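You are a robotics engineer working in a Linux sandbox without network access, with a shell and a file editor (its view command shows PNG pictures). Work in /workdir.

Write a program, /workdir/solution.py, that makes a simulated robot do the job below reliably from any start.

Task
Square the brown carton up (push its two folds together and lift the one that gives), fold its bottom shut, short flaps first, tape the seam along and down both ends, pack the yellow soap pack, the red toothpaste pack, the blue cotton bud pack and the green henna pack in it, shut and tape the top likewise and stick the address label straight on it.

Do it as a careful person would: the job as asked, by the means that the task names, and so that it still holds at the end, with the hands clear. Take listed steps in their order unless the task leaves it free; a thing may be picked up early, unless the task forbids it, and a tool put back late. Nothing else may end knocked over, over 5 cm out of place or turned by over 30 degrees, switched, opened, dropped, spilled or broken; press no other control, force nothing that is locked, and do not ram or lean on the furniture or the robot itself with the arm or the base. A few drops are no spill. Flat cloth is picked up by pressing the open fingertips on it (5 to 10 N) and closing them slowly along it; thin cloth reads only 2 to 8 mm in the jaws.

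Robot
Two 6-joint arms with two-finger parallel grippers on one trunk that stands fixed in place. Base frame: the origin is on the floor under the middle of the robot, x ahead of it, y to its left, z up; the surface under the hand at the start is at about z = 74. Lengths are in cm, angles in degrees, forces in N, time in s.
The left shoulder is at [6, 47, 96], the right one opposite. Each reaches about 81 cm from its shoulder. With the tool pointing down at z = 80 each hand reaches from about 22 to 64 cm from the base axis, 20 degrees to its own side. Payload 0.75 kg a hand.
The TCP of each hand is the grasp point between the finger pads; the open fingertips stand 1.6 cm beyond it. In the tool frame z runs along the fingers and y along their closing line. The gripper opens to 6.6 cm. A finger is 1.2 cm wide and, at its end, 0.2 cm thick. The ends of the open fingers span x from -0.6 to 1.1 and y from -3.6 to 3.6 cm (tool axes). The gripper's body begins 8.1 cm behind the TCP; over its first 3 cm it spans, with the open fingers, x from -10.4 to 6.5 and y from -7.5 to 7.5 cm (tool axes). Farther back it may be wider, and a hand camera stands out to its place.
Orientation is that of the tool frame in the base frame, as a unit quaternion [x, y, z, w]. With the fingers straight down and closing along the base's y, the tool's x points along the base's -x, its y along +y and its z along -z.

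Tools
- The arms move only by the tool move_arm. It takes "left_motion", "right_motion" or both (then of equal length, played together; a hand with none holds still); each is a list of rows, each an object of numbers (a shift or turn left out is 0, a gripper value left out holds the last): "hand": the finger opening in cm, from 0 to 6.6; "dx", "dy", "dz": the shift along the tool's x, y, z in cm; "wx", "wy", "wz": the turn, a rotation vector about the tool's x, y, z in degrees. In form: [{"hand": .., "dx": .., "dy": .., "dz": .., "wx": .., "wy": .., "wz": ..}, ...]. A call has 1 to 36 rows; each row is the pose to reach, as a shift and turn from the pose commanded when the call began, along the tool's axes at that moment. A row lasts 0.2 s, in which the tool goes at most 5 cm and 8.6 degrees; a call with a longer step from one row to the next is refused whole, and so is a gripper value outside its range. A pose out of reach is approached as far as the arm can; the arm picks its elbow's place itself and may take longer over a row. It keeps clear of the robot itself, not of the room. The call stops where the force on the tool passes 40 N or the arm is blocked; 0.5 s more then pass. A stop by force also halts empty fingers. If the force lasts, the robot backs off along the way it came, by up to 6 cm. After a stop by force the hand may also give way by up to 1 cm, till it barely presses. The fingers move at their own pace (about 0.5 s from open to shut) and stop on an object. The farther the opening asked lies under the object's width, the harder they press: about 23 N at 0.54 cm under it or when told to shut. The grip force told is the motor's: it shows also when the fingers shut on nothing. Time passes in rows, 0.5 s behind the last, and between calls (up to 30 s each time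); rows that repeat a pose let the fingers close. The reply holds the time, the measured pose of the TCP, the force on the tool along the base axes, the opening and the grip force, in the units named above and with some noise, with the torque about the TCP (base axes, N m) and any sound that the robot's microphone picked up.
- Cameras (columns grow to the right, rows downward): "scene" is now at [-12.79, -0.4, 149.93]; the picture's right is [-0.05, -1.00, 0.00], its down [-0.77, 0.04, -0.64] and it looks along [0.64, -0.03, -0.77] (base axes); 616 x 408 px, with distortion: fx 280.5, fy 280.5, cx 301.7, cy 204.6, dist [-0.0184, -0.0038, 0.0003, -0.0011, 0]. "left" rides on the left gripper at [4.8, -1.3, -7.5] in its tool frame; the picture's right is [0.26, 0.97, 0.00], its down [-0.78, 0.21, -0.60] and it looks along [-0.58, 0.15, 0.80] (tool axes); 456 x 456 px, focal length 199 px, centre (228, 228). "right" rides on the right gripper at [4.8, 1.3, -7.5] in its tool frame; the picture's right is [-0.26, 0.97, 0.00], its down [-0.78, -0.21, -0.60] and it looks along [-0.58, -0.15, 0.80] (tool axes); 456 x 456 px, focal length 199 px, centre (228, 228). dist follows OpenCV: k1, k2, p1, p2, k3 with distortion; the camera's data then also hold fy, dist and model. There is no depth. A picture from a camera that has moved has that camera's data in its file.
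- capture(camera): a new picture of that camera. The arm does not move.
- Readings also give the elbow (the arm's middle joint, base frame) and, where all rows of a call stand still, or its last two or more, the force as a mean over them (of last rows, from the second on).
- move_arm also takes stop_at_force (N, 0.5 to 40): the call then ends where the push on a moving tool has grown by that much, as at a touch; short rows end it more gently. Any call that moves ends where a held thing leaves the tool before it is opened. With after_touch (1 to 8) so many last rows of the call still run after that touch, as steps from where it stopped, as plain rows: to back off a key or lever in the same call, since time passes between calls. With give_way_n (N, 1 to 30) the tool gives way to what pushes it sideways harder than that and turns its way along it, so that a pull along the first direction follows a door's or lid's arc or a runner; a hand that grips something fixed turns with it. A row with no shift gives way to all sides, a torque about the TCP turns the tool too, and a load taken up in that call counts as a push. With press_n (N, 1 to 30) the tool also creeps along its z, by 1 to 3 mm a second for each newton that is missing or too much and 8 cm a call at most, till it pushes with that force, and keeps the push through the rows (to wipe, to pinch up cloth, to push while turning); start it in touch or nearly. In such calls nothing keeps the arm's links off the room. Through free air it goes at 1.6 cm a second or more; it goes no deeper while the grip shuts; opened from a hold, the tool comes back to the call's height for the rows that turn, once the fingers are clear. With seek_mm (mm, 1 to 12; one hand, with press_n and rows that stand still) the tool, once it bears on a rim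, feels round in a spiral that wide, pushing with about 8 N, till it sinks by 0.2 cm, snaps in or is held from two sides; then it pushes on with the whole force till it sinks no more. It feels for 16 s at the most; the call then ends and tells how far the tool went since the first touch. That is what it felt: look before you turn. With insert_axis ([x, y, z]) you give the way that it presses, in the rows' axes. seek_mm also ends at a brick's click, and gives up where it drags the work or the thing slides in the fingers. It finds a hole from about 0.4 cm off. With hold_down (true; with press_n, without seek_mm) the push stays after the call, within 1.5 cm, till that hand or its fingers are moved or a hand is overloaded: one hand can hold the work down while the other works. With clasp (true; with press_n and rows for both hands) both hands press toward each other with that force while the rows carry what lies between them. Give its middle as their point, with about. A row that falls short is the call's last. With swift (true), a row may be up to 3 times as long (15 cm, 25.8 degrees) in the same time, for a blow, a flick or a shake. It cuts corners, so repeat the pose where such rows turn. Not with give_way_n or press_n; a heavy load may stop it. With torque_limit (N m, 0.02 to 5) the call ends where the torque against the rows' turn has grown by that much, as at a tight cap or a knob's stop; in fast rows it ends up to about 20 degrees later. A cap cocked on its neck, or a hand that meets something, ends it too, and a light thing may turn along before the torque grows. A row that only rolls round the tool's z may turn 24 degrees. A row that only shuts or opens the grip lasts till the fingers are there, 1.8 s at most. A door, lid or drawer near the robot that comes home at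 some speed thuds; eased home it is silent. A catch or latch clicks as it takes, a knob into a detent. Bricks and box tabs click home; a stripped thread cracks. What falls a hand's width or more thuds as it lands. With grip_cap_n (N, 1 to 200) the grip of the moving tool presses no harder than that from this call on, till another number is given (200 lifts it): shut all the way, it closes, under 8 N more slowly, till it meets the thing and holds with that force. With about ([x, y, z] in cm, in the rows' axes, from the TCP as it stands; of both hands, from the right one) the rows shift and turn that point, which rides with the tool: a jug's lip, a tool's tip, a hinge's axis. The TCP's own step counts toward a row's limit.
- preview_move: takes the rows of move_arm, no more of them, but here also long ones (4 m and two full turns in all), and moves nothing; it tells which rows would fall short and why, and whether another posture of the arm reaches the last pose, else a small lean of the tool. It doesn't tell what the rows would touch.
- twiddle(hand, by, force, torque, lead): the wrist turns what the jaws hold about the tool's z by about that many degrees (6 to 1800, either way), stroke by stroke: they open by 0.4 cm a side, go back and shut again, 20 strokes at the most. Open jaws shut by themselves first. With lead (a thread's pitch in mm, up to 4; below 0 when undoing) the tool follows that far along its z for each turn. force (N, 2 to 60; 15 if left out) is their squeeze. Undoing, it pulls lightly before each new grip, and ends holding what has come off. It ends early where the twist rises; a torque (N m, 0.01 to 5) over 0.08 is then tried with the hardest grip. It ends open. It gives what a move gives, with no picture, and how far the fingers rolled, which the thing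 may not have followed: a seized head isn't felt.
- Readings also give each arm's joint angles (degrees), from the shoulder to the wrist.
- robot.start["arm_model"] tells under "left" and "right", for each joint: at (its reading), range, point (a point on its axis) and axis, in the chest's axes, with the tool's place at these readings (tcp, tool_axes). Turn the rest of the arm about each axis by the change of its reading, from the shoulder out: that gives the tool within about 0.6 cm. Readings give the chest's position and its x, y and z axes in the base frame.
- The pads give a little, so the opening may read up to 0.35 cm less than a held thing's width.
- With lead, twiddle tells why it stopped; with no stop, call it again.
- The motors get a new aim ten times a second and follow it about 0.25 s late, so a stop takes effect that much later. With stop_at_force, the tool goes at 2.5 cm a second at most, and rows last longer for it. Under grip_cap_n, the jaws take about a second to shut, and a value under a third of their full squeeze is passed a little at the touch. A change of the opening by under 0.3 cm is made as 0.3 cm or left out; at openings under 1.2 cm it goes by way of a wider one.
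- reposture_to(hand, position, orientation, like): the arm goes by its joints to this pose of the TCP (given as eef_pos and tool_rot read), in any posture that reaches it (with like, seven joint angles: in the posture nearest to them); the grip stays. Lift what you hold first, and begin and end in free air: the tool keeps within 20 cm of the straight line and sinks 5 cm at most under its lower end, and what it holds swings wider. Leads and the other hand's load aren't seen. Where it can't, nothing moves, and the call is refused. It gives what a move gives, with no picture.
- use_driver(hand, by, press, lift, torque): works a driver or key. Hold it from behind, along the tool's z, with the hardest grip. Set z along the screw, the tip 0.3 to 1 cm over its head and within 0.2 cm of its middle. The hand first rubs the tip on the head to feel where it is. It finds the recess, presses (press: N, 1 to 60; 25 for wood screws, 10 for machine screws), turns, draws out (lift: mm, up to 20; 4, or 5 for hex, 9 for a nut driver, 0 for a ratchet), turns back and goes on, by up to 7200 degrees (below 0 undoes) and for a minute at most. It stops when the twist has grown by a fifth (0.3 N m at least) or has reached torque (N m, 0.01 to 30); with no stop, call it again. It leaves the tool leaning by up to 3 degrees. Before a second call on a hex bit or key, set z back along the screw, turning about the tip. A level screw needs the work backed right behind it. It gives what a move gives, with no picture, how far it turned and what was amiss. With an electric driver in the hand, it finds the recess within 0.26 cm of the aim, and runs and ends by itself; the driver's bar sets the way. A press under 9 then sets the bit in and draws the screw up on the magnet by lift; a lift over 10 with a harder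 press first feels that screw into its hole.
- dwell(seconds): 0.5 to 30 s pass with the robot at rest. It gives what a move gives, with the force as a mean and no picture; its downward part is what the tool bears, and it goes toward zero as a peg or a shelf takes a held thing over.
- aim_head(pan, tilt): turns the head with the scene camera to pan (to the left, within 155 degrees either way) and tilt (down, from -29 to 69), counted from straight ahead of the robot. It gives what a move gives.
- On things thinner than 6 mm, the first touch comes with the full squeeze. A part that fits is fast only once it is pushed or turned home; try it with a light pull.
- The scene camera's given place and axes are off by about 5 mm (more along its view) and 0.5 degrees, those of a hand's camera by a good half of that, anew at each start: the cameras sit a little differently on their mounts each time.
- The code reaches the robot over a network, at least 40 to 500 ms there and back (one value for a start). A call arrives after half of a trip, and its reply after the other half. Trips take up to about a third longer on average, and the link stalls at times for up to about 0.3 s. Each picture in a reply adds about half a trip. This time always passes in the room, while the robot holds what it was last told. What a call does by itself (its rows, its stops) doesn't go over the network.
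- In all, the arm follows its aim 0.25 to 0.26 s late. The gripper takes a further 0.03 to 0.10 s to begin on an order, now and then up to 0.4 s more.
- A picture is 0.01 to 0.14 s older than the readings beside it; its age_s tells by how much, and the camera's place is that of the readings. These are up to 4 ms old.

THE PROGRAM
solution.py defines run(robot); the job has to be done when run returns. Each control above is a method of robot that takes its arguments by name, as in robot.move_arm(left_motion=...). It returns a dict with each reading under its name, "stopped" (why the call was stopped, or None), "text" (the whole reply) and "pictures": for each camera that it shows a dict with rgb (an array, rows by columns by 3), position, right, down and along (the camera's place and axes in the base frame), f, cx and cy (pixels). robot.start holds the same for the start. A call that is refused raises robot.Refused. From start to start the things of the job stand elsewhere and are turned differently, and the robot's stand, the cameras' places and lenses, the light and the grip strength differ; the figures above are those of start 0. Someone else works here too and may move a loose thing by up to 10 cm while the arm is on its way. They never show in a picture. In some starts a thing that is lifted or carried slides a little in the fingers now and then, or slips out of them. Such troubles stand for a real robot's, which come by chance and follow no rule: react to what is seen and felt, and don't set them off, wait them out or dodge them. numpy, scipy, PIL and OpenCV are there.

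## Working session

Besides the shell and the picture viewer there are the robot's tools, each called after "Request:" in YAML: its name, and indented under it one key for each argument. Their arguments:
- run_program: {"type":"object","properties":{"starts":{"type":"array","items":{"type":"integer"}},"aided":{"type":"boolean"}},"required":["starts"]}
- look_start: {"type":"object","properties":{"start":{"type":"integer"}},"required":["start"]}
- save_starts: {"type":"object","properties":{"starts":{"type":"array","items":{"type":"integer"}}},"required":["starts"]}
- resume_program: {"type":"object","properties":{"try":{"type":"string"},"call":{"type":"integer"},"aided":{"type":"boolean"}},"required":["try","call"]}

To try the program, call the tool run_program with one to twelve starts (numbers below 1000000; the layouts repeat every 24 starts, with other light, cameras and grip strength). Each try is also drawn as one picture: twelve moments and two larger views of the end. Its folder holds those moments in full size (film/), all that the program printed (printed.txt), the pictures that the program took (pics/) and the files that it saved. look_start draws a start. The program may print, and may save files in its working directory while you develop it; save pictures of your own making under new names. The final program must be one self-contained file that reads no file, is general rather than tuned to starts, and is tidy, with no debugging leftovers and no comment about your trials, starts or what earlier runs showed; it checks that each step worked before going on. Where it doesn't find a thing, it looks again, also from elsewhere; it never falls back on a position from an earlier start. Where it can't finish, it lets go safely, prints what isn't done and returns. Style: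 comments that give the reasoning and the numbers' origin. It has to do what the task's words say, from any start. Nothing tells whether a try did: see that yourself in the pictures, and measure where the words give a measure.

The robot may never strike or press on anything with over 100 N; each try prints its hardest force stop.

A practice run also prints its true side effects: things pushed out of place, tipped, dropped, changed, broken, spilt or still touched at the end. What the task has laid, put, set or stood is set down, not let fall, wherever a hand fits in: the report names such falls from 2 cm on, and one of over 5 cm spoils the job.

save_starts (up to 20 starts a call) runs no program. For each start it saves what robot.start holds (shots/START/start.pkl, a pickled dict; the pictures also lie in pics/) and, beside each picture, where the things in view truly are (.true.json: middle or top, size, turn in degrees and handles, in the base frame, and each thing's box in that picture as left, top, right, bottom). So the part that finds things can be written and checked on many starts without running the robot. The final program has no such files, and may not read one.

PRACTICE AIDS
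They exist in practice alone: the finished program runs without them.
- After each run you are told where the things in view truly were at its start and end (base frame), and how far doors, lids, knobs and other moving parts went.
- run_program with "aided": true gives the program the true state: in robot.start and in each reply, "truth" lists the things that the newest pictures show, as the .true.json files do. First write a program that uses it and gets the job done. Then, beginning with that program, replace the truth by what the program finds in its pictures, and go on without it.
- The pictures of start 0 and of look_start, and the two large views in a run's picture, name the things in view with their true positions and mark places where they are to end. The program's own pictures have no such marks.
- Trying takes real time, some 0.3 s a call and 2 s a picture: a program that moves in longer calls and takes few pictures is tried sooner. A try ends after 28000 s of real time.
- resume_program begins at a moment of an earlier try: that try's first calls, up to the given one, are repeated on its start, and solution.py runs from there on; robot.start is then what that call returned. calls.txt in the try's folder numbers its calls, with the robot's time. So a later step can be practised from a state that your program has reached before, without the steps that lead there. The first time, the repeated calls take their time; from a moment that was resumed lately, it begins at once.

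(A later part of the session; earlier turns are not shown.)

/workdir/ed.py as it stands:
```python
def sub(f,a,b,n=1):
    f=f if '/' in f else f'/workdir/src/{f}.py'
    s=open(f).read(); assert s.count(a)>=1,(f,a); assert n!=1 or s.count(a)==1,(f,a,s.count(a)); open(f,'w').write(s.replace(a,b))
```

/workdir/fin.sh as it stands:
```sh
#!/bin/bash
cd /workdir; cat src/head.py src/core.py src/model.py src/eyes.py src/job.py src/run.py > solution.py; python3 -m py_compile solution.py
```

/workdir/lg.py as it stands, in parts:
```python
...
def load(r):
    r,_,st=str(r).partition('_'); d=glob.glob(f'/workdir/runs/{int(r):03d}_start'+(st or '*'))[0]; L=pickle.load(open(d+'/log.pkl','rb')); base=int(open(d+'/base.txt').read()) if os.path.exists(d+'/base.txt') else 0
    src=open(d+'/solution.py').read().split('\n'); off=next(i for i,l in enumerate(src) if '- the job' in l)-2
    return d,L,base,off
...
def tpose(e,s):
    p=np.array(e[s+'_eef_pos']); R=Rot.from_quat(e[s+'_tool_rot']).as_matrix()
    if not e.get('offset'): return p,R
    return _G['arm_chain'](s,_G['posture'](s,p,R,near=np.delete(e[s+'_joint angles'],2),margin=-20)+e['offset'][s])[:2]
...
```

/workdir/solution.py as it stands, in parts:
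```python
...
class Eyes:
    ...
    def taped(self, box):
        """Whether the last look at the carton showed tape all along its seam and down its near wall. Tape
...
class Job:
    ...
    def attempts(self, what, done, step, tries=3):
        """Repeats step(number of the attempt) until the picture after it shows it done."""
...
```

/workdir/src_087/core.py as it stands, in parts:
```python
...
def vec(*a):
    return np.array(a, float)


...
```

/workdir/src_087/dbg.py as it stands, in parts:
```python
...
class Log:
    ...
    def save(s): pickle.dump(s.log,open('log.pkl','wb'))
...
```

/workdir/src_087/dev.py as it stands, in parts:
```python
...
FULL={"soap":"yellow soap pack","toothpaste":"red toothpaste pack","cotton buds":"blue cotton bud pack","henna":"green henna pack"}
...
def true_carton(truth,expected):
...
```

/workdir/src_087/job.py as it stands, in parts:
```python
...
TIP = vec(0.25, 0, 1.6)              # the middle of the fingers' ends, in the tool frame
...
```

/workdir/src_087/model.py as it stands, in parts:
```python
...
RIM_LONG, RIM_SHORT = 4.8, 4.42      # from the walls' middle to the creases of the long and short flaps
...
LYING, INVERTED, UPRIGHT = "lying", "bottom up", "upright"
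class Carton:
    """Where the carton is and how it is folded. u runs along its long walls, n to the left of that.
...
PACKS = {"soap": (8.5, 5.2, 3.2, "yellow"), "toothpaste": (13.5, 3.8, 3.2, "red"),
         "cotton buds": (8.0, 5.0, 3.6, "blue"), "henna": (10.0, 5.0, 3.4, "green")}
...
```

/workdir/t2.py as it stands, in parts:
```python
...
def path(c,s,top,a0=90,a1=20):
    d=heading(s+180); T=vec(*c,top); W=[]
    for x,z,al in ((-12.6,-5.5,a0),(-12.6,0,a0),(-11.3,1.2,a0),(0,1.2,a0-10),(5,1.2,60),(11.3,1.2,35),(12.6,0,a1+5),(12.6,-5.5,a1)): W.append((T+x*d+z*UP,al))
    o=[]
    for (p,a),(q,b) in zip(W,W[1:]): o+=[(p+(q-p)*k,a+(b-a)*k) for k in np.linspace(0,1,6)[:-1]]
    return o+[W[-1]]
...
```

```bash
cd /workdir && python3 - <<'P'
from PIL import Image, ImageDraw
d='/workdir/runs/087_start108/pics/'
names=['160_right','184_right','401_right','421_right','443_right']
sc=['155_scene','174_scene','396_scene','411_scene','433_scene']
W=Image.new('RGB',(380*5,760))
for i,n in enumerate(names):
    im=Image.open(d+n+'.png').convert('RGB').resize((380,380)); ImageDraw.Draw(im).text((5,5),n,fill=(255,255,0)); W.paste(im,(380*i,0))
for i,n in enumerate(sc):
    im=Image.open(d+n+'.png').convert('RGB').crop((360,160,510,310)).resize((380,380),Image.LANCZOS); ImageDraw.Draw(im).text((5,5),n,fill=(255,255,0)); W.paste(im,(380*i,380))
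W.save('/workdir/v/t.png')
P
grep -l "held thing left" runs/*/printed.txt | tr '\n' ' '; ls runs/087_start107/pics | grep png | tr '\n' ' ' | cut -c900-
```

```text
runs/073_start11/printed.txt runs/074_start30/printed.txt runs/074_start39/printed.txt runs/081_start21/printed.txt runs/087_start108/printed.txt _scene.png 302_scene.png 309_left.png 312_scene.png 314_left.png 316_left.png 322_scene.png 324_scene.png 331_left.png 334_scene.png 339_scene.png 349_scene.png 351_scene.png 364_scene.png 366_scene.png 393_scene.png 395_scene.png 397_scene.png 398_scene.png 400_right.png 402_right.png 410_right.png 413_right.png 425_right.png 428_right.png 430_right.png 442_right.png 448_scene.png 450_scene.png 459_scene.png 460_scene.png 463_right.png 471_scene.png 484_scene.png 
```

View /workdir/v/t.png

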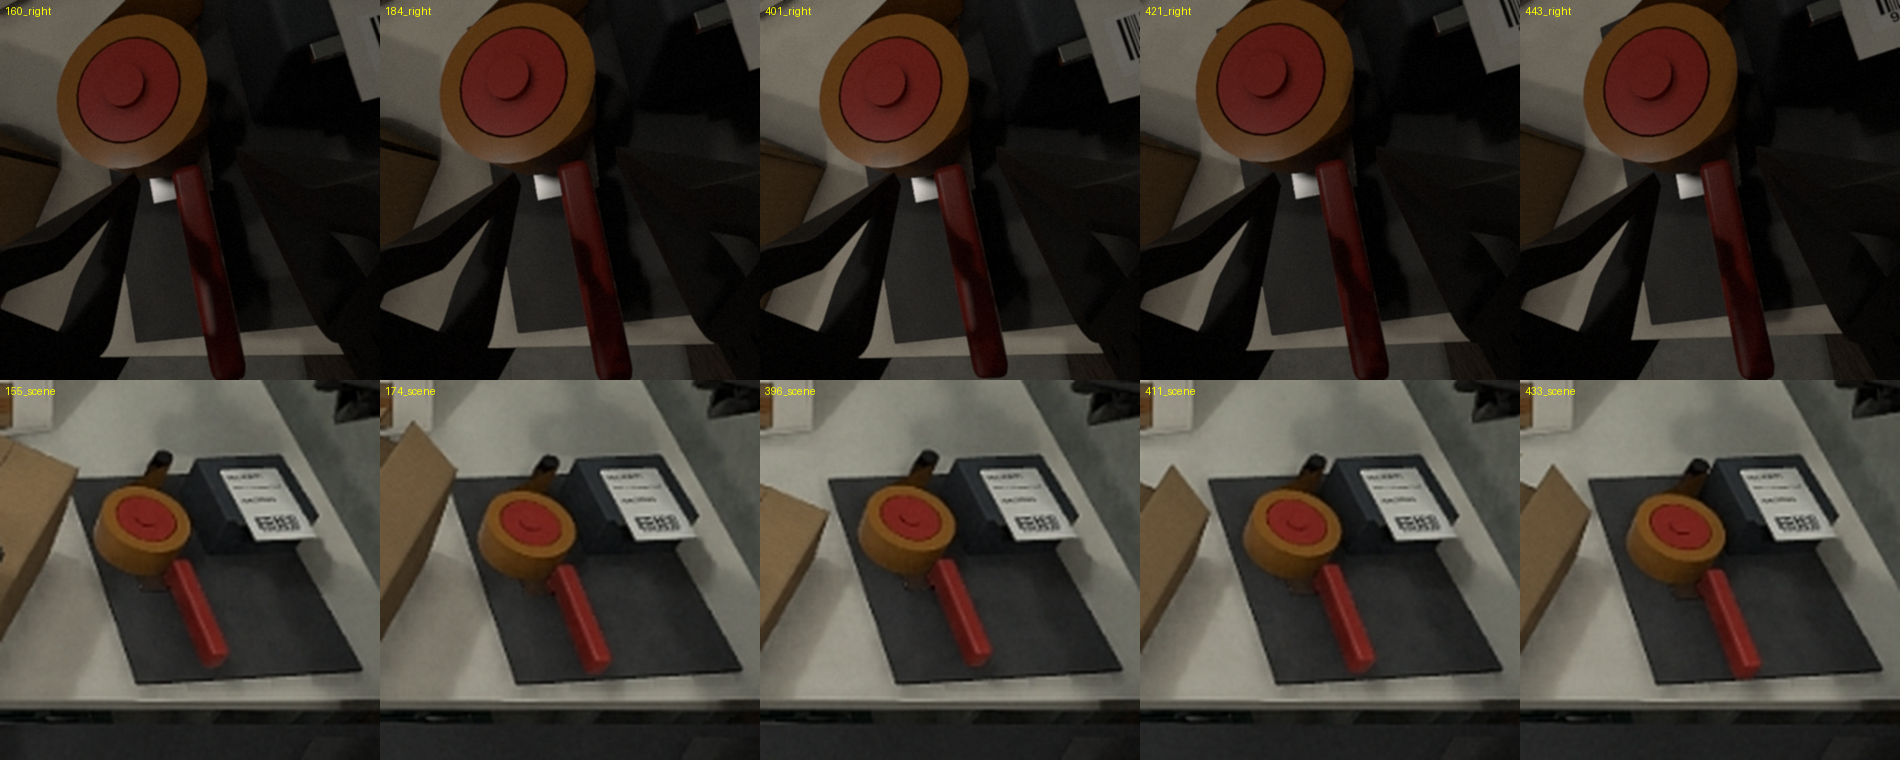

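```bash
cd /workdir && ls runs/087_start107/pics | grep png | tr '\n' ' ' | cut -c700-960; python3 - <<'P'
from PIL import Image, ImageDraw
d='/workdir/runs/087_start107/pics/'
names=['309_left','312_scene','331_left','334_scene','339_scene','349_scene','364_scene','393_scene']
W=Image.new('RGB',(470*4,940))
for i,n in enumerate(names):
    im=Image.open(d+n+'.png').convert('RGB')
    if 'scene' in n: im=im.crop((240,150,420,330))
    im=im.resize((470,470),Image.LANCZOS); ImageDraw.Draw(im).text((5,5),n,fill=(255,255,0)); W.paste(im,(470*(i%4),470*(i//4)))
W.save('/workdir/v/t.png')
P
```

```text
cene.png 249_left.png 251_left.png 258_scene.png 260_scene.png 266_left.png 269_scene.png 271_left.png 273_left.png 279_scene.png 281_scene.png 288_left.png 291_scene.png 293_left.png 295_left.png 300_scene.png 302_scene.png 309_left.png 312_scene.png 314_left.
```

View /workdir/v/t.png

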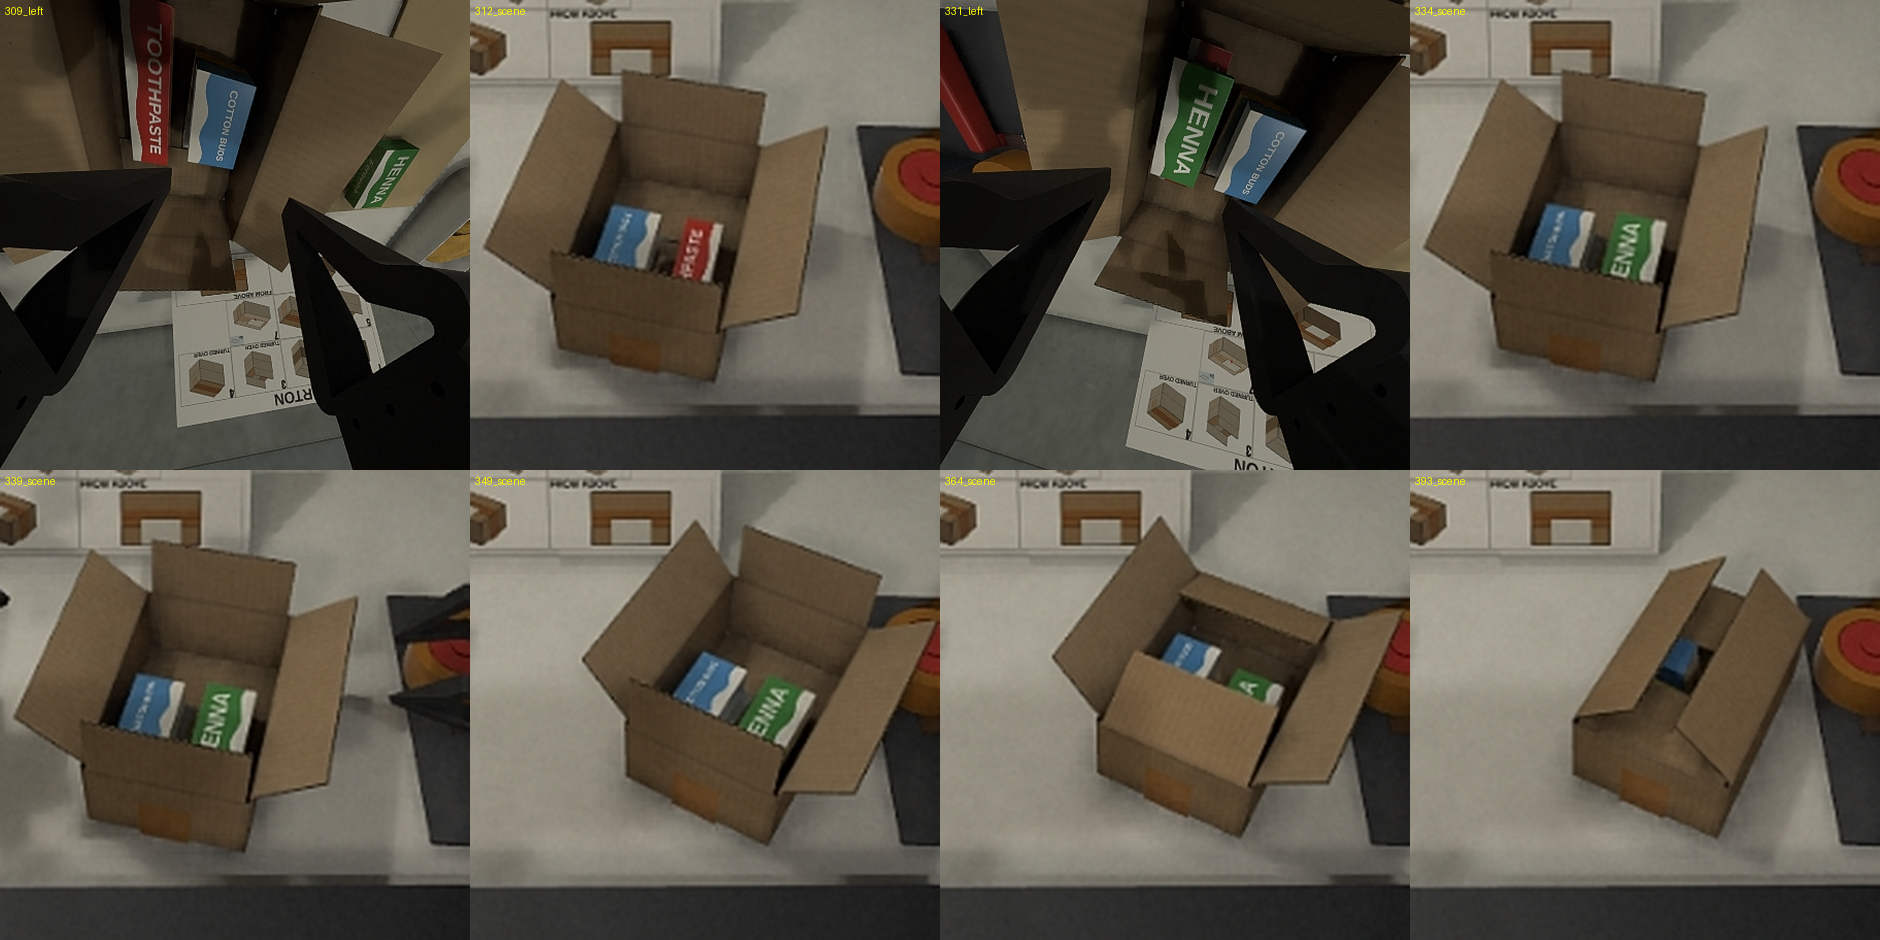

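```bash
cd /workdir && cat > /tmp/pn.py <<'P'
import sys; sys.path.insert(0,'/workdir')
from lg import *
for R_ in sys.argv[1:]:
  for d in sorted(glob.glob(f'/workdir/runs/{int(R_):03d}_start*')):
    r=R_+'_'+d.split('start')[-1]
    try: d,L,base,off=load(r)
    except Exception as e: continue
    ks=[k for k,e in enumerate(L) if any(n=='fold_top_short_flaps' for n,_ in e['stack']) and any(n=='wait' for n,_ in e['stack'])]
    for k in ks:
        e=L[k]; g=lambda e:{t['name'][13:]:t.get('now') for t in e.get('truth',[])}
        fl=[g(x).get('left top flap') for x in L[k-1:k+6]]
        print(r,'opening',e.get('right_opening'),'force',e.get('right_finger_force'),fl)
P
python3 /tmp/pn.py 73 74 75 76 77 78 79 80 83 86 2>&1 | head -70
```

```text
73_0 opening 0.56 force 9.2 [172.0, 172.0, 104.5, 104.5, 104.5, 104.5, 104.5]
73_10 opening 0.54 force 17.7 [172.0, 172.0, 104.3, 104.2, 104.2, 104.2, 104.2]
73_11 opening 0.58 force 17.9 [172.0, 172.0, 104.2, 104.2, 104.2, 104.2, 104.2]
73_12 opening 0.54 force 17.4 [172.0, 172.0, 104.3, 104.3, 104.3, 104.3, 104.3]
73_14 opening 0.54 force 12.8 [172.0, 172.0, 104.4, 104.4, 104.4, 104.4, 104.4]
73_17 opening 0.56 force 10.8 [172.0, 172.0, 104.4, 104.4, 104.4, 104.4, 104.4]
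73_18 opening 0.58 force 10.9 [172.0, 172.0, 104.4, 104.3, 104.3, 104.3, 104.3]
73_19 opening 0.56 force 9.5 [172.0, 172.0, 104.3, 104.2, 104.2, 104.2, 104.2]
74_13 opening 0.54 force 12.6 [169.5, 172.0, 102.9, 102.9, 102.9, 102.9, 102.9]
74_18 opening 0.67 force 4.2 [169.4, 169.5, 101.6, 101.6, 101.6, 101.6, 101.6]
74_25 opening 0.54 force 8.3 [172.0, 172.0, 104.5, 104.5, 104.5, 104.5, 104.5]
74_26 opening 0.7 force 5.7 [166.6, 168.1, 100.6, 100.6, 100.6, 100.6, 100.6]
74_27 opening 2.06 force 24.4 [107.9, 108.0, 64.3, 64.3, 64.3, 64.3, 64.3]
74_27 opening 0.74 force 4.9 [167.2, 168.7, 112.5, 112.5, 112.5, 112.5, 112.5]
74_27 opening 0.58 force 9.1 [172.0, 172.0, 109.9, 108.1, 106.9, 104.8, 104.2]
74_28 opening 0.58 force 2.9 [168.2, 170.4, 102.7, 102.7, 102.7, 102.7, 102.7]
74_30 opening 0.7 force 4.0 [165.8, 165.8, 99.0, 99.0, 99.0, 99.0, 99.0]
74_31 opening 0.57 force 13.1 [172.0, 172.0, 104.9, 104.9, 104.9, 104.9, 104.9]
74_32 opening 0.55 force 15.0 [172.0, 172.0, 104.2, 104.2, 104.2, 104.2, 104.2]
74_35 opening 0.7 force 4.1 [168.1, 167.4, 101.7, 101.7, 101.7, 101.7, 101.7]
74_39 opening 0.55 force 14.9 [172.0, 172.0, 104.2, 104.2, 104.2, 104.2, 104.2]
74_40 opening 0.52 force 18.9 [172.0, 172.0, 104.4, 104.4, 104.4, 104.4, 104.4]
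76_27 opening 0.56 force 11.4 [172.0, 172.0, 104.3, 104.3, 104.3, 104.3, 104.3]
76_29 opening 0.74 force 2.7 [166.1, 166.4, 99.8, 99.8, 99.8, 99.7, 99.7]
76_32 opening 0.55 force 16.9 [172.0, 172.0, 104.2, 104.2, 104.2, 104.2, 104.2]
76_33 opening 0.55 force 10.5 [172.0, 172.0, 104.3, 104.3, 104.3, 104.3, 104.3]
76_34 opening 0.71 force 4.6 [166.1, 166.1, 99.7, 99.7, 99.7, 99.7, 99.7]
76_35 opening 0.55 force 13.2 [172.0, 172.0, 104.8, 104.8, 104.8, 104.8, 104.8]
76_36 opening 0.52 force 18.6 [172.0, 172.0, 104.4, 104.4, 104.4, 104.4, 104.4]
76_37 opening 0.61 force 4.2 [167.9, 170.6, 101.4, 101.4, 101.4, 101.4, 101.4]
76_38 opening 0.49 force 19.5 [172.0, 172.0, 104.6, 104.6, 104.6, 104.6, 104.6]
76_39 opening 0.67 force 4.9 [167.2, 166.9, 103.5, 103.5, 103.5, 103.5, 103.5]
76_41 opening 0.72 force 5.0 [167.8, 168.5, 101.2, 101.1, 101.1, 101.1, 101.1]
76_43 opening 0.7 force 6.5 [166.1, 167.6, 100.8, 100.8, 100.8, 100.8, 100.8]
80_0 opening 0.53 force 7.6 [170.8, 170.8, 103.7, 103.7, 103.7, 103.7, 103.7]
80_1 opening 0.67 force 7.0 [165.9, 168.4, 100.8, 100.8, 100.8, 100.8, 100.8]
80_16 opening 0.73 force 7.0 [166.1, 167.1, 99.8, 99.8, 99.8, 99.8, 99.8]
80_18 opening 0.55 force 13.4 [172.0, 172.0, 104.4, 104.3, 104.3, 104.3, 104.3]
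80_2 opening 0.57 force 8.4 [172.0, 172.0, 104.3, 104.3, 104.3, 104.3, 104.3]
80_30 opening 0.74 force 4.3 [165.6, 165.6, 101.2, 101.2, 101.2, 101.2, 101.2]
80_4 opening 0.47 force 22.6 [162.8, 172.0, 98.9, 98.9, 98.9, 98.9, 98.9]
80_7 opening 0.72 force 4.2 [172.0, 164.1, 99.5, 99.5, 99.5, 99.5, 99.5]
86_72 opening 0.48 force 19.3 [167.1, 172.0, 103.0, 103.0, 103.0, 103.0, 103.0]
86_82 opening 0.76 force 6.3 [165.7, 165.8, 98.4, 98.4, 98.4, 98.4, 98.4]
86_87 opening 0.57 force 8.4 [170.5, 172.0, 103.0, 103.0, 103.0, 103.0, 103.0]
86_89 opening 0.56 force 3.2 [167.2, 171.1, 104.4, 104.4, 104.4, 104.4, 104.4]
86_91 opening 0.54 force 17.4 [172.0, 172.0, 104.3, 104.3, 104.3, 104.3, 104.3]
86_94 opening 0.53 force 20.6 [172.0, 172.0, 104.9, 104.9, 104.9, 104.9, 104.9]
86_95 opening 0.55 force 15.9 [172.0, 172.0, 104.5, 104.5, 104.5, 104.4, 104.4]
86_99 opening 0.51 force 17.3 [172.0, 172.0, 104.4, 104.4, 104.4, 104.4, 104.4]
```

```bash
cd /workdir && cat src/model.py | sed -n 1,40p; cat pk4.py | head -40
```

```text
# ---------------------------------------------------------------- the carton

TABLE = 74.0
CARD = 0.35                          # the card's thickness; the creases lie on its inner face
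LENGTH, WIDTH = 22.0, 15.0           # inside
RIM_LONG, RIM_SHORT = 4.8, 4.42      # from the walls' middle to the creases of the long and short flaps
FLAP = 7.5
LYING, INVERTED, UPRIGHT = "lying", "bottom up", "upright"


class Carton:
    """Where the carton is and how it is folded. u runs along its long walls, n to the left of that.
    corner: the angle between its walls. flaps: the upper near, far, left and right flap, in degrees
    inward from straight up. Lying, x and y are the middle of the wall on the table."""

    def __init__(self, stance, x, y, yaw, corner=90.0, flaps=(0, 0, 0, 0)):
        self.stance, self.x, self.y, self.yaw, self.corner, self.flaps = stance, x, y, yaw, corner, tuple(flaps)
        self.u, self.n = heading(yaw), heading(yaw + 90)
        if stance == LYING:
            self.rise = self.u * cos(corner) + UP * sin(corner)
            self.centre = vec(x, y, TABLE + CARD) + WIDTH / 2 * self.rise
        else:
            self.centre = vec(x, y, TABLE + RIM_LONG + (FLAP if stance == INVERTED else 0.25))
        self.top = self.centre + (RIM_LONG + CARD) * UP

    def but(self, **changes):
        fields = dict(stance=self.stance, x=self.x, y=self.y, yaw=self.yaw, corner=self.corner, flaps=self.flaps)
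        return Carton(**{**fields, **changes})

    def between(self, other, k):
        return self.but(**{f: getattr(self, f) + k * (getattr(other, f) - getattr(self, f)) for f in ("x", "y", "yaw")})

    def near(self, other, cm, degrees):
        return math.hypot(self.x - other.x, self.y - other.y) < cm and abs(self.yaw - other.yaw) < degrees

    def on_flap(self, which, angle, radius):
        """A point on the outer face of an upper flap at that angle, and the face's normal."""
        inward = (self.u, -self.u, -self.n, self.n)[which]
#!/usr/bin/env python3
"""pk4.py RUN : left tip, carton shift and the gap between rail and right flap while the top right flap is folded"""
from ev import *
from lg import load,tpose
for R_ in sys.argv[1:]:
  for d in sorted(glob.glob(f'/workdir/runs/{int(R_):03d}_start*')):
    r=R_+'_'+d.split('start')[-1]; d,L,base,off=load(r); o=[]; on=False; prev=None
    for k,e in enumerate(L):
        names=[n for n,_ in e['stack']]
        if 'fold_top_short_flaps' in names: on=True
        if on and 'fold_long_flaps' in names and e.get('truth') and 'left_eef_pos' in e:
            box=true_carton(e['truth'],Carton(UPRIGHT,39,0,-20))
            if 'travel' not in names:
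                p,R=tpose(e,'left'); dd=p+R@TIP-box.centre
                rail=max(((p+R@vec(x,y,-8.1)-box.centre)@box.u) for x in(-2,2) for y in (-7.5,7.5) if (p+R@vec(x,y,-8.1)-box.centre)@box.n<0)
                o.append(f"l{vec(dd@box.u,dd@box.n,dd[2]-4.8)} rail {rail:.1f} box {box.x:.1f},{box.y:.1f},{box.yaw:.0f}")
                if len(o)==2: break
    print(r,' | '.join(o))
```

```bash
cd /workdir && sed -n 70,98p src/model.py; cat > /tmp/pp.py <<'P'
import sys; sys.path.insert(0,'/workdir')
from ev import *
from lg import load,tpose
rows=[]
for R_ in sys.argv[1:]:
  for d in sorted(glob.glob(f'/workdir/runs/{int(R_):03d}_start*')):
    r=R_+'_'+d.split('start')[-1]
    try: d,L,base,off=load(r)
    except Exception: continue
    ks=[k for k,e in enumerate(L) if any(n=='fold_top_short_flaps' for n,_ in e['stack']) and e.get('truth')]
    if not ks: continue
    kw=[k for k in ks if any(n=='jaws' for n,_ in L[k]['stack'])]
    o=r
    for k in (ks[0],kw[0]-2 if kw else ks[-1],ks[-1] if not kw else kw[0]+1):
        e=L[k]
        try: box=true_carton(e['truth'],Carton(UPRIGHT,39,-11,-32))
        except Exception as x: continue
        T={t['name']:t for t in e['truth']}
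        o+=' |'
        for n in ('blue cotton bud pack','green henna pack'):
            if n in T:
                m=np.array(T[n].get('middle'))-box.centre
                o+=f" {n[:4]} far {m@box.u+PACKS[n][0]/2:.1f} z{m[2]+PACKS[n][2]/2-RIM_SHORT:.1f}"
    print(o)
P
python3 /tmp/pp.py 74 76 80 86 2>&1 | head -50
```

```text
        panels = self.panels()
        return panels[:, None, 0] + np.array([(0, 0), (1, 0), (1, 1), (0, 1)]) @ panels[:, 1:]


NEAR, FAR, LEFT, RIGHT = range(4)


# ---------------------------------------------------------------- the other things

BOARD = TABLE + 0.8                  # the packs and the tape gun lie on boards
# Length, width, height and colour.
PACKS = {"soap": (8.5, 5.2, 3.2, "yellow"), "toothpaste": (13.5, 3.8, 3.2, "red"),
         "cotton buds": (8.0, 5.0, 3.6, "blue"), "henna": (10.0, 5.0, 3.4, "green")}
LABEL, FEEDER = (11.4, 7.6), 82.3    # the label's size, and its height on the feeder


def block(centre, *size):
    return np.add(centre, np.array([(a, b, c) for a in (-0.5, 0.5) for b in (-0.5, 0.5) for c in (-0.5, 0.5)]) * size)


def drum(x, y, radius, *heights):
    return np.array([(x + radius * cos(a), y + radius * sin(a), z) for z in heights for a in range(0, 360, 10)])


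# The tape gun's frame, as it lies: x from the handle to the nose, y toward the roll, z up.
GUN_HALF = 2.9
ROLL, HUB = drum(3.52, 0.98, 5.27, -2.4, 2.4), drum(3.52, 0.98, 3.7, 2.4)
HANDLE = np.vstack([block((-8.6, -1.56, 0), *size) for size in ((13.4, 1.5, 1.9), (12.7, 2.2, 1.9), (12.7, 1.5, 2.6))])
ROLLER = vec(13.85, -4.75, 0)
Traceback (most recent call last):
  File "/tmp/pp.py", line 22, in <module>
    m=np.array(T[n].get('middle'))-box.centre
      ~~~~~~~~~~~~~~~~~~~~~~~~~~~~^~~~~~~~~~~
TypeError: unsupported operand type(s) for -: 'NoneType' and 'float'
```

```bash
cd /workdir && python3 - <<'P'
import sys; sys.path.insert(0,'/workdir')
from lg import load
d,L,base,off=load('86_72')
e=[e for e in L if any(n=='fold_top_short_flaps' for n,_ in e['stack']) and e.get('truth')][0]
print([t for t in e['truth'] if 'pack' in t['name']][:2])
P
cat pk3.py | head -30
```

```text
[{'name': 'yellow soap pack', 'centre': [37.5, -8.4, 76.2], 'size': [8.5, 5.2, 3.2], 'yaw': -27.0, 'tilt': 4, 'foot_top_z': [74.4, 78.1]}, {'name': 'red toothpaste pack', 'centre': [34.1, -13.4, 76.3], 'size': [13.5, 3.8, 3.2], 'yaw': -30.0, 'tilt': 0, 'foot_top_z': [74.7, 77.9]}]
#!/usr/bin/env python3
"""pk3.py RUN : packs' u through the top short flaps"""
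from ev import *
from lg import load,tpose
for R_ in sys.argv[1:]:
  for d in sorted(glob.glob(f'/workdir/runs/{int(R_):03d}_start*')):
    r=R_+'_'+d.split('start')[-1]; d,L,base,off=load(r); o=[]; oo=''
    for k,e in enumerate(L):
        names=[n for n,_ in e['stack']]
        if 'fold_top_short_flaps' in names and e.get('truth'):
            box=true_carton(e['truth'],Carton(UPRIGHT,39,0,-20)); T={t['name']:t for t in e['truth']}
            if box and FULL['cotton buds'] in T:
                o.append(f"{(vec(*T[FULL['cotton buds']]['centre'])-box.centre)@box.u:.1f}"+(f"/{box.flaps[0]:.0f}/{box.flaps[1]:.0f}" if len(o)>2 else ''))
            if 'jaws' in names: oo+=f" o{e['right_opening']:.1f}"
    print(r,' '.join(o[2:]),oo)
```

```bash
cd /workdir && cat > /tmp/pp.py <<'P'
import sys; sys.path.insert(0,'/workdir')
from ev import *
from lg import load,tpose
for R_ in sys.argv[1:]:
  for d in sorted(glob.glob(f'/workdir/runs/{int(R_):03d}_start*')):
    r=R_+'_'+d.split('start')[-1]
    try: d,L,base,off=load(r)
    except Exception: continue
    ks=[k for k,e in enumerate(L) if any(n=='fold_top_short_flaps' for n,_ in e['stack']) and e.get('truth')]
    if not ks: continue
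    kw=[k for k in ks if any(n=='jaws' for n,_ in L[k]['stack'])]
    if not kw: continue
    o=r
    for n in ('cotton buds','henna'):
        o+=' | '+n[:5]
        for k in (ks[0],kw[0]-2,kw[0]+1):
            e=L[k]; box=true_carton(e['truth'],Carton(UPRIGHT,39,-11,-32)); T={t['name']:t for t in e['truth']}
            if box and FULL[n] in T:
                t=T[FULL[n]]; m=np.array(t['centre'])-box.centre
                o+=f" {m@box.u+PACKS[n][0]/2:.1f}/t{t['tilt']}"
    print(o)
P
python3 /tmp/pp.py 74 76 80 86 2>&1 | head -50
```

```text
74_13 | cotto 1.6/t3 1.6/t3 1.8/t3 | henna 3.0/t0 3.1/t0 3.0/t0
74_18 | cotto 1.6/t4 1.7/t3 1.7/t1 | henna 2.8/t0 2.9/t0 2.8/t0
74_25 | cotto 1.8/t4 1.8/t3 2.0/t3 | henna 2.3/t3 2.2/t2 2.3/t2
74_26 | cotto 2.5/t3 2.5/t3 2.5/t2 | henna 2.8/t0 2.9/t0 2.9/t0
74_27 | cotto 1.3/t4 1.3/t3 3.8/t4 | henna 1.9/t0 1.8/t0 1.9/t0
74_28 | cotto 1.9/t3 1.9/t3 1.9/t3 | henna 2.8/t0 2.8/t0 2.8/t0
74_30 | cotto 1.6/t3 1.6/t3 1.7/t3 | henna 2.0/t0 2.1/t0 2.1/t0
74_31 | cotto 2.5/t3 2.4/t3 2.5/t3 | henna 3.3/t0 3.4/t0 3.3/t0
74_32 | cotto 1.8/t3 1.8/t3 1.9/t3 | henna 2.6/t0 2.6/t0 2.7/t0
74_35 | cotto 2.4/t3 2.3/t3 2.5/t3 | henna 3.0/t0 2.9/t0 3.0/t0
74_39 | cotto 1.9/t3 2.0/t3 2.0/t3 | henna 2.6/t0 2.6/t0 2.5/t0
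74_40 | cotto 2.0/t4 2.1/t3 2.2/t3 | henna 2.6/t0 2.6/t0 2.5/t0
76_27 | cotto 1.6/t4 1.6/t3 1.7/t2 | henna 2.6/t0 2.6/t0 2.6/t1
76_29 | cotto 1.8/t4 1.8/t3 1.8/t1 | henna 2.8/t3 2.8/t3 2.9/t3
76_32 | cotto 2.3/t3 2.2/t3 2.3/t3 | henna 2.1/t0 2.1/t0 2.2/t0
76_33 | cotto 1.8/t3 1.8/t3 1.8/t3 | henna 3.1/t0 3.1/t0 3.1/t0
76_34 | cotto 2.1/t4 2.1/t3 2.1/t3 | henna 2.8/t0 2.8/t0 2.8/t0
76_35 | cotto 1.9/t4 1.9/t3 2.1/t3 | henna 2.8/t0 2.8/t0 2.9/t0
76_36 | cotto 1.8/t3 1.8/t3 2.0/t3 | henna 2.9/t0 2.9/t0 3.0/t0
76_37 | cotto 2.7/t3 2.7/t3 2.7/t1 | henna 2.9/t0 2.9/t0 3.0/t0
76_38 | cotto 1.4/t3 1.4/t3 1.5/t3 | henna 2.2/t0 2.2/t0 2.2/t0
76_39 | cotto 2.0/t4 1.9/t3 2.0/t3 | henna 2.7/t0 2.6/t0 2.6/t0
76_41 | cotto 1.6/t3 1.5/t3 1.7/t2 | henna 2.5/t0 2.4/t0 2.5/t0
76_43 | cotto 1.9/t4 1.9/t3 1.9/t1 | henna 2.6/t0 2.5/t0 2.5/t0
80_0 | cotto 2.0/t3 1.9/t3 2.1/t3 | henna 2.4/t0 2.4/t0 2.4/t0
80_1 | cotto 1.6/t4 1.6/t3 1.7/t3 | henna 2.4/t0 2.4/t0 2.4/t0
80_16 | cotto 1.8/t4 1.9/t3 2.0/t3 | henna 2.5/t90 2.6/t90 2.5/t90
80_18 | cotto 1.5/t3 1.5/t3 1.5/t3 | henna 2.5/t0 2.5/t0 2.5/t0
80_2 | cotto 1.9/t3 1.9/t3 2.0/t2 | henna 2.6/t0 2.6/t0 2.6/t0
80_30 | cotto 2.2/t3 2.1/t3 2.3/t3 | henna 3.0/t0 3.0/t0 3.0/t0
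80_4 | cotto 1.5/t3 1.5/t3 1.5/t1 | henna 2.5/t0 2.5/t0 2.5/t0
80_7 | cotto 2.0/t3 2.0/t3 2.1/t3 | henna 2.3/t0 2.4/t0 2.3/t0
86_72 | cotto 2.2/t4 2.1/t3 2.3/t3 | henna 2.6/t0 2.5/t0 2.6/t0
86_82 | cotto 1.8/t3 1.7/t3 1.9/t2 | henna 2.6/t0 2.7/t0 2.8/t0
86_87 | cotto 1.7/t3 1.7/t3 1.9/t3 | henna 2.6/t0 2.6/t0 2.6/t0
86_89 | cotto 1.6/t4 1.6/t3 1.7/t3 | henna 2.7/t0 2.8/t0 2.7/t0
86_91 | cotto 2.0/t3 2.0/t3 2.0/t3 | henna 2.7/t0 2.7/t0 2.7/t0
86_94 | cotto 1.9/t3 1.9/t3 2.0/t3 | henna 2.5/t0 2.6/t0 2.5/t0
86_95 | cotto 2.1/t4 2.0/t3 2.1/t3 | henna 2.7/t0 2.7/t0 2.6/t0
86_99 | cotto 1.6/t3 1.6/t3 1.7/t3 | henna 2.0/t0 1.9/t0 2.0/t0
```

```bash
cd /workdir && python3 - <<'P'
import sys; sys.path.insert(0,'/workdir')
from ev import *
from lg import load,tpose
np.set_printoptions(precision=1,suppress=True)
for r in ('74_27','76_27','86_82'):
  d,L,base,off=load(r); n=0
  for k,e in enumerate(L):
    names=[n for n,_ in e['stack']]
    if 'fold_top_short_flaps' in names and e.get('truth') and 'left_eef_pos' in e:
        box=true_carton(e['truth'],Carton(UPRIGHT,39,-11,-32)); T={t['name']:t for t in e['truth']}
        loc=lambda p:vec((p-box.centre)@box.u,(p-box.centre)@box.n,p[2]-box.centre[2]-RIM_SHORT)
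        o=f"{r} {k} box {box.x:.1f},{box.y:.1f},{box.yaw:.0f} flaps {box.flaps[0]:.0f},{box.flaps[1]:.0f}"
        for s in ('left','right'):
            p,R=tpose(e,s); o+=f" {s[0]}{loc(p+R@TIP)}"
        for nm in ('soap','cotton buds','henna'):
            if FULL[nm] in T: t=T[FULL[nm]]; o+=f" {nm[:3]}{loc(vec(*t['centre']))}t{t['tilt']}"
        n+=1
        if 3<n<(22 if r=='74_27' else 10): print(o,e.get('right_opening'))
P
diff <(grep -A26 "def fold_top_short_flaps" src_073/job.py) <(grep -A26 "def fold_top_short_flaps" src/job.py)
```

```text
74_27 321 box 38.5,-12.1,-32 flaps 104,108 l[-6.3  2.7 -0.8] r[12.5  2.7 -0.6] soa[-2.6  2.8 -7.3]t4 cot[-0.3  4.  -4.1]t3 hen[-3.2 -3.6 -3.9]t0 6.58
74_27 322 box 39.0,-11.9,-30 flaps 104,108 l[-6.4  2.6 -0.7] r[10.4  2.7 -0.7] soa[-2.6  2.8 -7.3]t4 cot[-0.2  3.9 -4.1]t4 hen[-3.2 -3.6 -3.9]t0 2.08
74_27 323 box 39.0,-11.9,-30 flaps 104,108 l[-6.4  2.7 -0.7] r[10.4  2.7 -0.7] soa[-2.7  2.7 -7.3]t4 cot[-0.2  3.9 -4.1]t4 hen[-3.1 -3.5 -3.9]t0 2.06
74_27 324 box 38.9,-11.9,-30 flaps 104,64 l[-6.3  2.6 -0.7] r[11.6  1.7  9.2] soa[-2.6  2.9 -7.3]t3 cot[-0.1  3.9 -4. ]t3 hen[-3.1 -3.5 -3.9]t0 6.0
74_27 371 box 38.0,-11.8,-31 flaps 62,59 l[-17.3   2.5   9.3] r[17.2  3.1  8.9] soa[-2.6  3.1 -7.3]t4 cot[ 0.2  4.7 -4. ]t4 hen[-3.3 -3.4 -3.9]t0 6.57
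74_27 373 box 38.0,-11.8,-31 flaps 62,59 l[-13.7   2.8   5. ] r[16.7  3.   5. ] soa[-2.6  3.1 -7.3]t4 cot[ 0.2  4.7 -4. ]t4 hen[-3.3 -3.4 -3.9]t0 6.57
74_27 374 box 38.0,-11.8,-31 flaps 106,59 l[-6.2  3.  -0.9] r[14.6  2.8  4.4] soa[-2.6  3.1 -7.3]t4 cot[ 0.2  4.7 -4. ]t4 hen[-3.3 -3.4 -4. ]t0 6.57
74_27 375 box 38.1,-11.8,-31 flaps 106,122 l[-6.2  3.  -0.9] r[11.4  2.9 -1.9] soa[-3.2  3.  -7.2]t4 cot[ 0.8  4.1 -3.2]t40 hen[-3.3 -3.4 -4. ]t0 6.57
74_27 376 box 37.7,-11.7,-30 flaps 106,167 l[-5.9  2.9 -1. ] r[11.   3.1 -2.3] soa[-3.3  3.  -7.2]t4 cot[ 3.  4. -5.]t35 hen[-3.2 -3.5 -4. ]t0 0.79
74_27 377 box 37.7,-11.6,-30 flaps 106,169 l[-5.9  2.9 -1. ] r[11.   3.1 -2.3] soa[-3.3  3.  -7.2]t4 cot[ 3.1  4.1 -5. ]t35 hen[-3.2 -3.4 -4. ]t0 0.74
74_27 378 box 37.7,-11.7,-30 flaps 106,112 l[-5.9  2.8 -1. ] r[11.9  2.6  9.5] soa[-3.3  3.  -7.2]t4 cot[ 0.1  4.  -4.1]t4 hen[-3.2 -3.4 -4. ]t0 5.96
74_27 419 box 38.1,-12.9,-31 flaps 63,101 l[-17.1   2.6   9. ] r[16.6  3.3  8.8] soa[-3.3  2.9 -7.2]t4 cot[-0.2  4.  -4. ]t4 hen[-3.1 -3.5 -3.9]t0 6.59
74_27 421 box 38.1,-12.9,-31 flaps 63,101 l[-14.    2.8   5.3] r[16.8  2.8  5. ] soa[-3.3  2.9 -7.2]t4 cot[-0.2  4.  -4. ]t4 hen[-3.1 -3.5 -3.9]t0 6.59
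74_27 422 box 38.1,-12.9,-31 flaps 104,101 l[-6.3  2.8 -0.7] r[14.7  2.4  4.5] soa[-3.3  3.  -7.2]t4 cot[-0.1  4.  -4.1]t4 hen[-3.1 -3.5 -3.9]t0 6.59
74_27 423 box 38.1,-12.9,-31 flaps 104,125 l[-6.3  2.7 -0.7] r[11.6  2.7 -2. ] soa[-3.3  3.2 -7.2]t3 cot[-0.   3.9 -4. ]t3 hen[-3.1 -3.5 -3.9]t0 6.59
74_27 424 box 37.9,-12.8,-31 flaps 103,172 l[-6.1  2.7 -0.7] r[11.1  2.9 -2.2] soa[-3.3  3.2 -7.2]t3 cot[-0.   4.1 -4. ]t3 hen[-3.2 -3.5 -3.9]t0 0.56
74_27 425 box 37.9,-12.9,-31 flaps 104,172 l[-6.4  2.8 -0.7] r[11.1  2.9 -2.2] soa[-3.3  3.2 -7.2]t3 cot[-0.   4.1 -4. ]t2 hen[-3.1 -3.5 -3.9]t0 0.57
74_27 426 box 37.9,-12.8,-31 flaps 104,172 l[-6.4  2.8 -0.7] r[11.1  2.9 -2.2] soa[-3.4  3.3 -7.2]t2 cot[-0.1  4.2 -4. ]t2 hen[-3.1 -3.5 -3.9]t0 0.58
76_27 322 box 38.8,-12.8,-31 flaps 104,119 l[-6.8  3.  -0.6] r[11.1  2.3 -1.8] soa[-2.2  2.7 -7.3]t3 cot[-2.4  3.3 -3.9]t3 hen[-2.4 -3.7 -3.9]t0 6.56
76_27 323 box 38.6,-12.8,-32 flaps 103,172 l[-6.6  2.9 -0.5] r[11.   2.5 -2.2] soa[-2.2  2.8 -7.3]t3 cot[-2.3  3.3 -3.9]t3 hen[-2.4 -3.7 -3.9]t0 0.56
76_27 324 box 38.6,-12.7,-31 flaps 104,172 l[-6.8  2.9 -0.6] r[11.   2.5 -2. ] soa[-2.2  2.7 -7.2]t3 cot[-2.3  3.4 -3.8]t2 hen[-2.4 -3.7 -3.8]t1 0.56
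76_27 325 box 38.6,-12.7,-31 flaps 104,172 l[-6.8  2.8 -0.6] r[11.   2.5 -2. ] soa[-2.3  2.8 -7.2]t2 cot[-2.3  3.4 -3.8]t2 hen[-2.4 -3.7 -3.8]t1 0.56
76_27 326 box 38.6,-12.6,-31 flaps 104,172 l[-6.8  2.8 -0.6] r[11.   2.5 -1.9] soa[-2.2  3.  -7.1]t1 cot[-2.4  3.8 -3.8]t1 hen[-2.4 -3.6 -3.8]t1 0.56
76_27 327 box 38.6,-12.7,-31 flaps 104,104 l[-6.9  2.8 -0.6] r[10.8  2.6 10.4] soa[-2.3  3.1 -7.3]t1 cot[-2.5  4.  -3.9]t1 hen[-2.4 -3.7 -3.9]t0 6.04
86_82 314 box 39.2,-12.3,-32 flaps 104,118 l[-6.7  3.1 -0.4] r[11.2  2.7 -1.7] soa[-1.5  3.1 -7.3]t2 cot[-2.2  4.2 -3.9]t2 hen[-2.3 -3.3 -3.9]t0 6.59
86_82 315 box 38.8,-12.2,-32 flaps 103,172 l[-6.4  2.9 -0.4] r[11.1  3.  -1.9] soa[-1.4  3.2 -7.3]t2 cot[-2.2  4.3 -3.8]t2 hen[-2.4 -3.2 -3.9]t0 0.5
86_82 316 box 38.7,-12.1,-32 flaps 104,166 l[-6.4  2.9 -0.5] r[11.   3.1 -1.8] soa[-1.4  3.3 -7.3]t2 cot[-2.1  4.4 -3.9]t2 hen[-2.2 -3.2 -3.8]t0 0.76
86_82 317 box 38.7,-12.1,-32 flaps 104,166 l[-6.4  2.9 -0.5] r[11.   3.1 -1.8] soa[-1.4  3.3 -7.2]t2 cot[-2.1  4.4 -3.9]t2 hen[-2.2 -3.2 -3.8]t0 0.76
86_82 318 box 38.7,-12.1,-32 flaps 104,166 l[-6.4  2.9 -0.5] r[11.   3.1 -1.8] soa[-1.4  3.2 -7.2]t1 cot[-2.   4.3 -3.8]t1 hen[-2.2 -3.3 -3.8]t0 0.76
86_82 319 box 38.7,-12.1,-32 flaps 104,98 l[-6.5  2.9 -0.5] r[11.1  2.9 10.5] soa[-1.4  3.2 -7.3]t2 cot[-2.   4.4 -3.9]t2 hen[-2.2 -3.3 -3.9]t0 6.01
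5c5,6
<         R = aim(box.yaw, 45)
---
>         # The left hand is turned so that its body stays 3 cm clear of where the right flap's corner will pass.
>         R = aim(box.yaw - 18, 45)
11a13
>         self.confirm()
18a21,22
>         # Wall and flap together are 0.7 cm thick.
>         pinched = self.arms.opening("right") < 1.3
19a24,25
>         if not pinched:
>             raise Trouble("a pack is in the far flap's way")
22,27d27
<         """Folds the long flaps over the short ones. They spring half open again, less so after 15 s flat."""
<         def step(attempt):
<             self.shift_to(self.tape_place)
<             short_open = self.box.stance == UPRIGHT and min(self.box.flaps[:2]) < 78
<             if short_open:
<                 self.spread_long_flaps()
```

```bash
cd /workdir && python3 - <<'P'
from ed import sub
sub('job','''        self.attempts("taping", lambda: self.eyes.taped(self.box), step, tries=4)''','''        # Each slip of the gun as it is lifted costs a try.
        self.attempts("taping", lambda: self.eyes.taped(self.box), step, tries=7)''')
sub('job','''        self.attempts(f"packing the {name}", lambda: packed, step)''','''        self.attempts(f"packing the {name}", lambda: packed, step, tries=5)''')
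P
./fin.sh && cp -r src src_088 && diff runs/087_start100/solution.py solution.py
```

```text
1641c1641,1642
<         self.attempts("taping", lambda: self.eyes.taped(self.box), step, tries=4)
---
>         # Each slip of the gun as it is lifted costs a try.
>         self.attempts("taping", lambda: self.eyes.taped(self.box), step, tries=7)
1762c1763
<         self.attempts(f"packing the {name}", lambda: packed, step)
---
>         self.attempts(f"packing the {name}", lambda: packed, step, tries=5)
```

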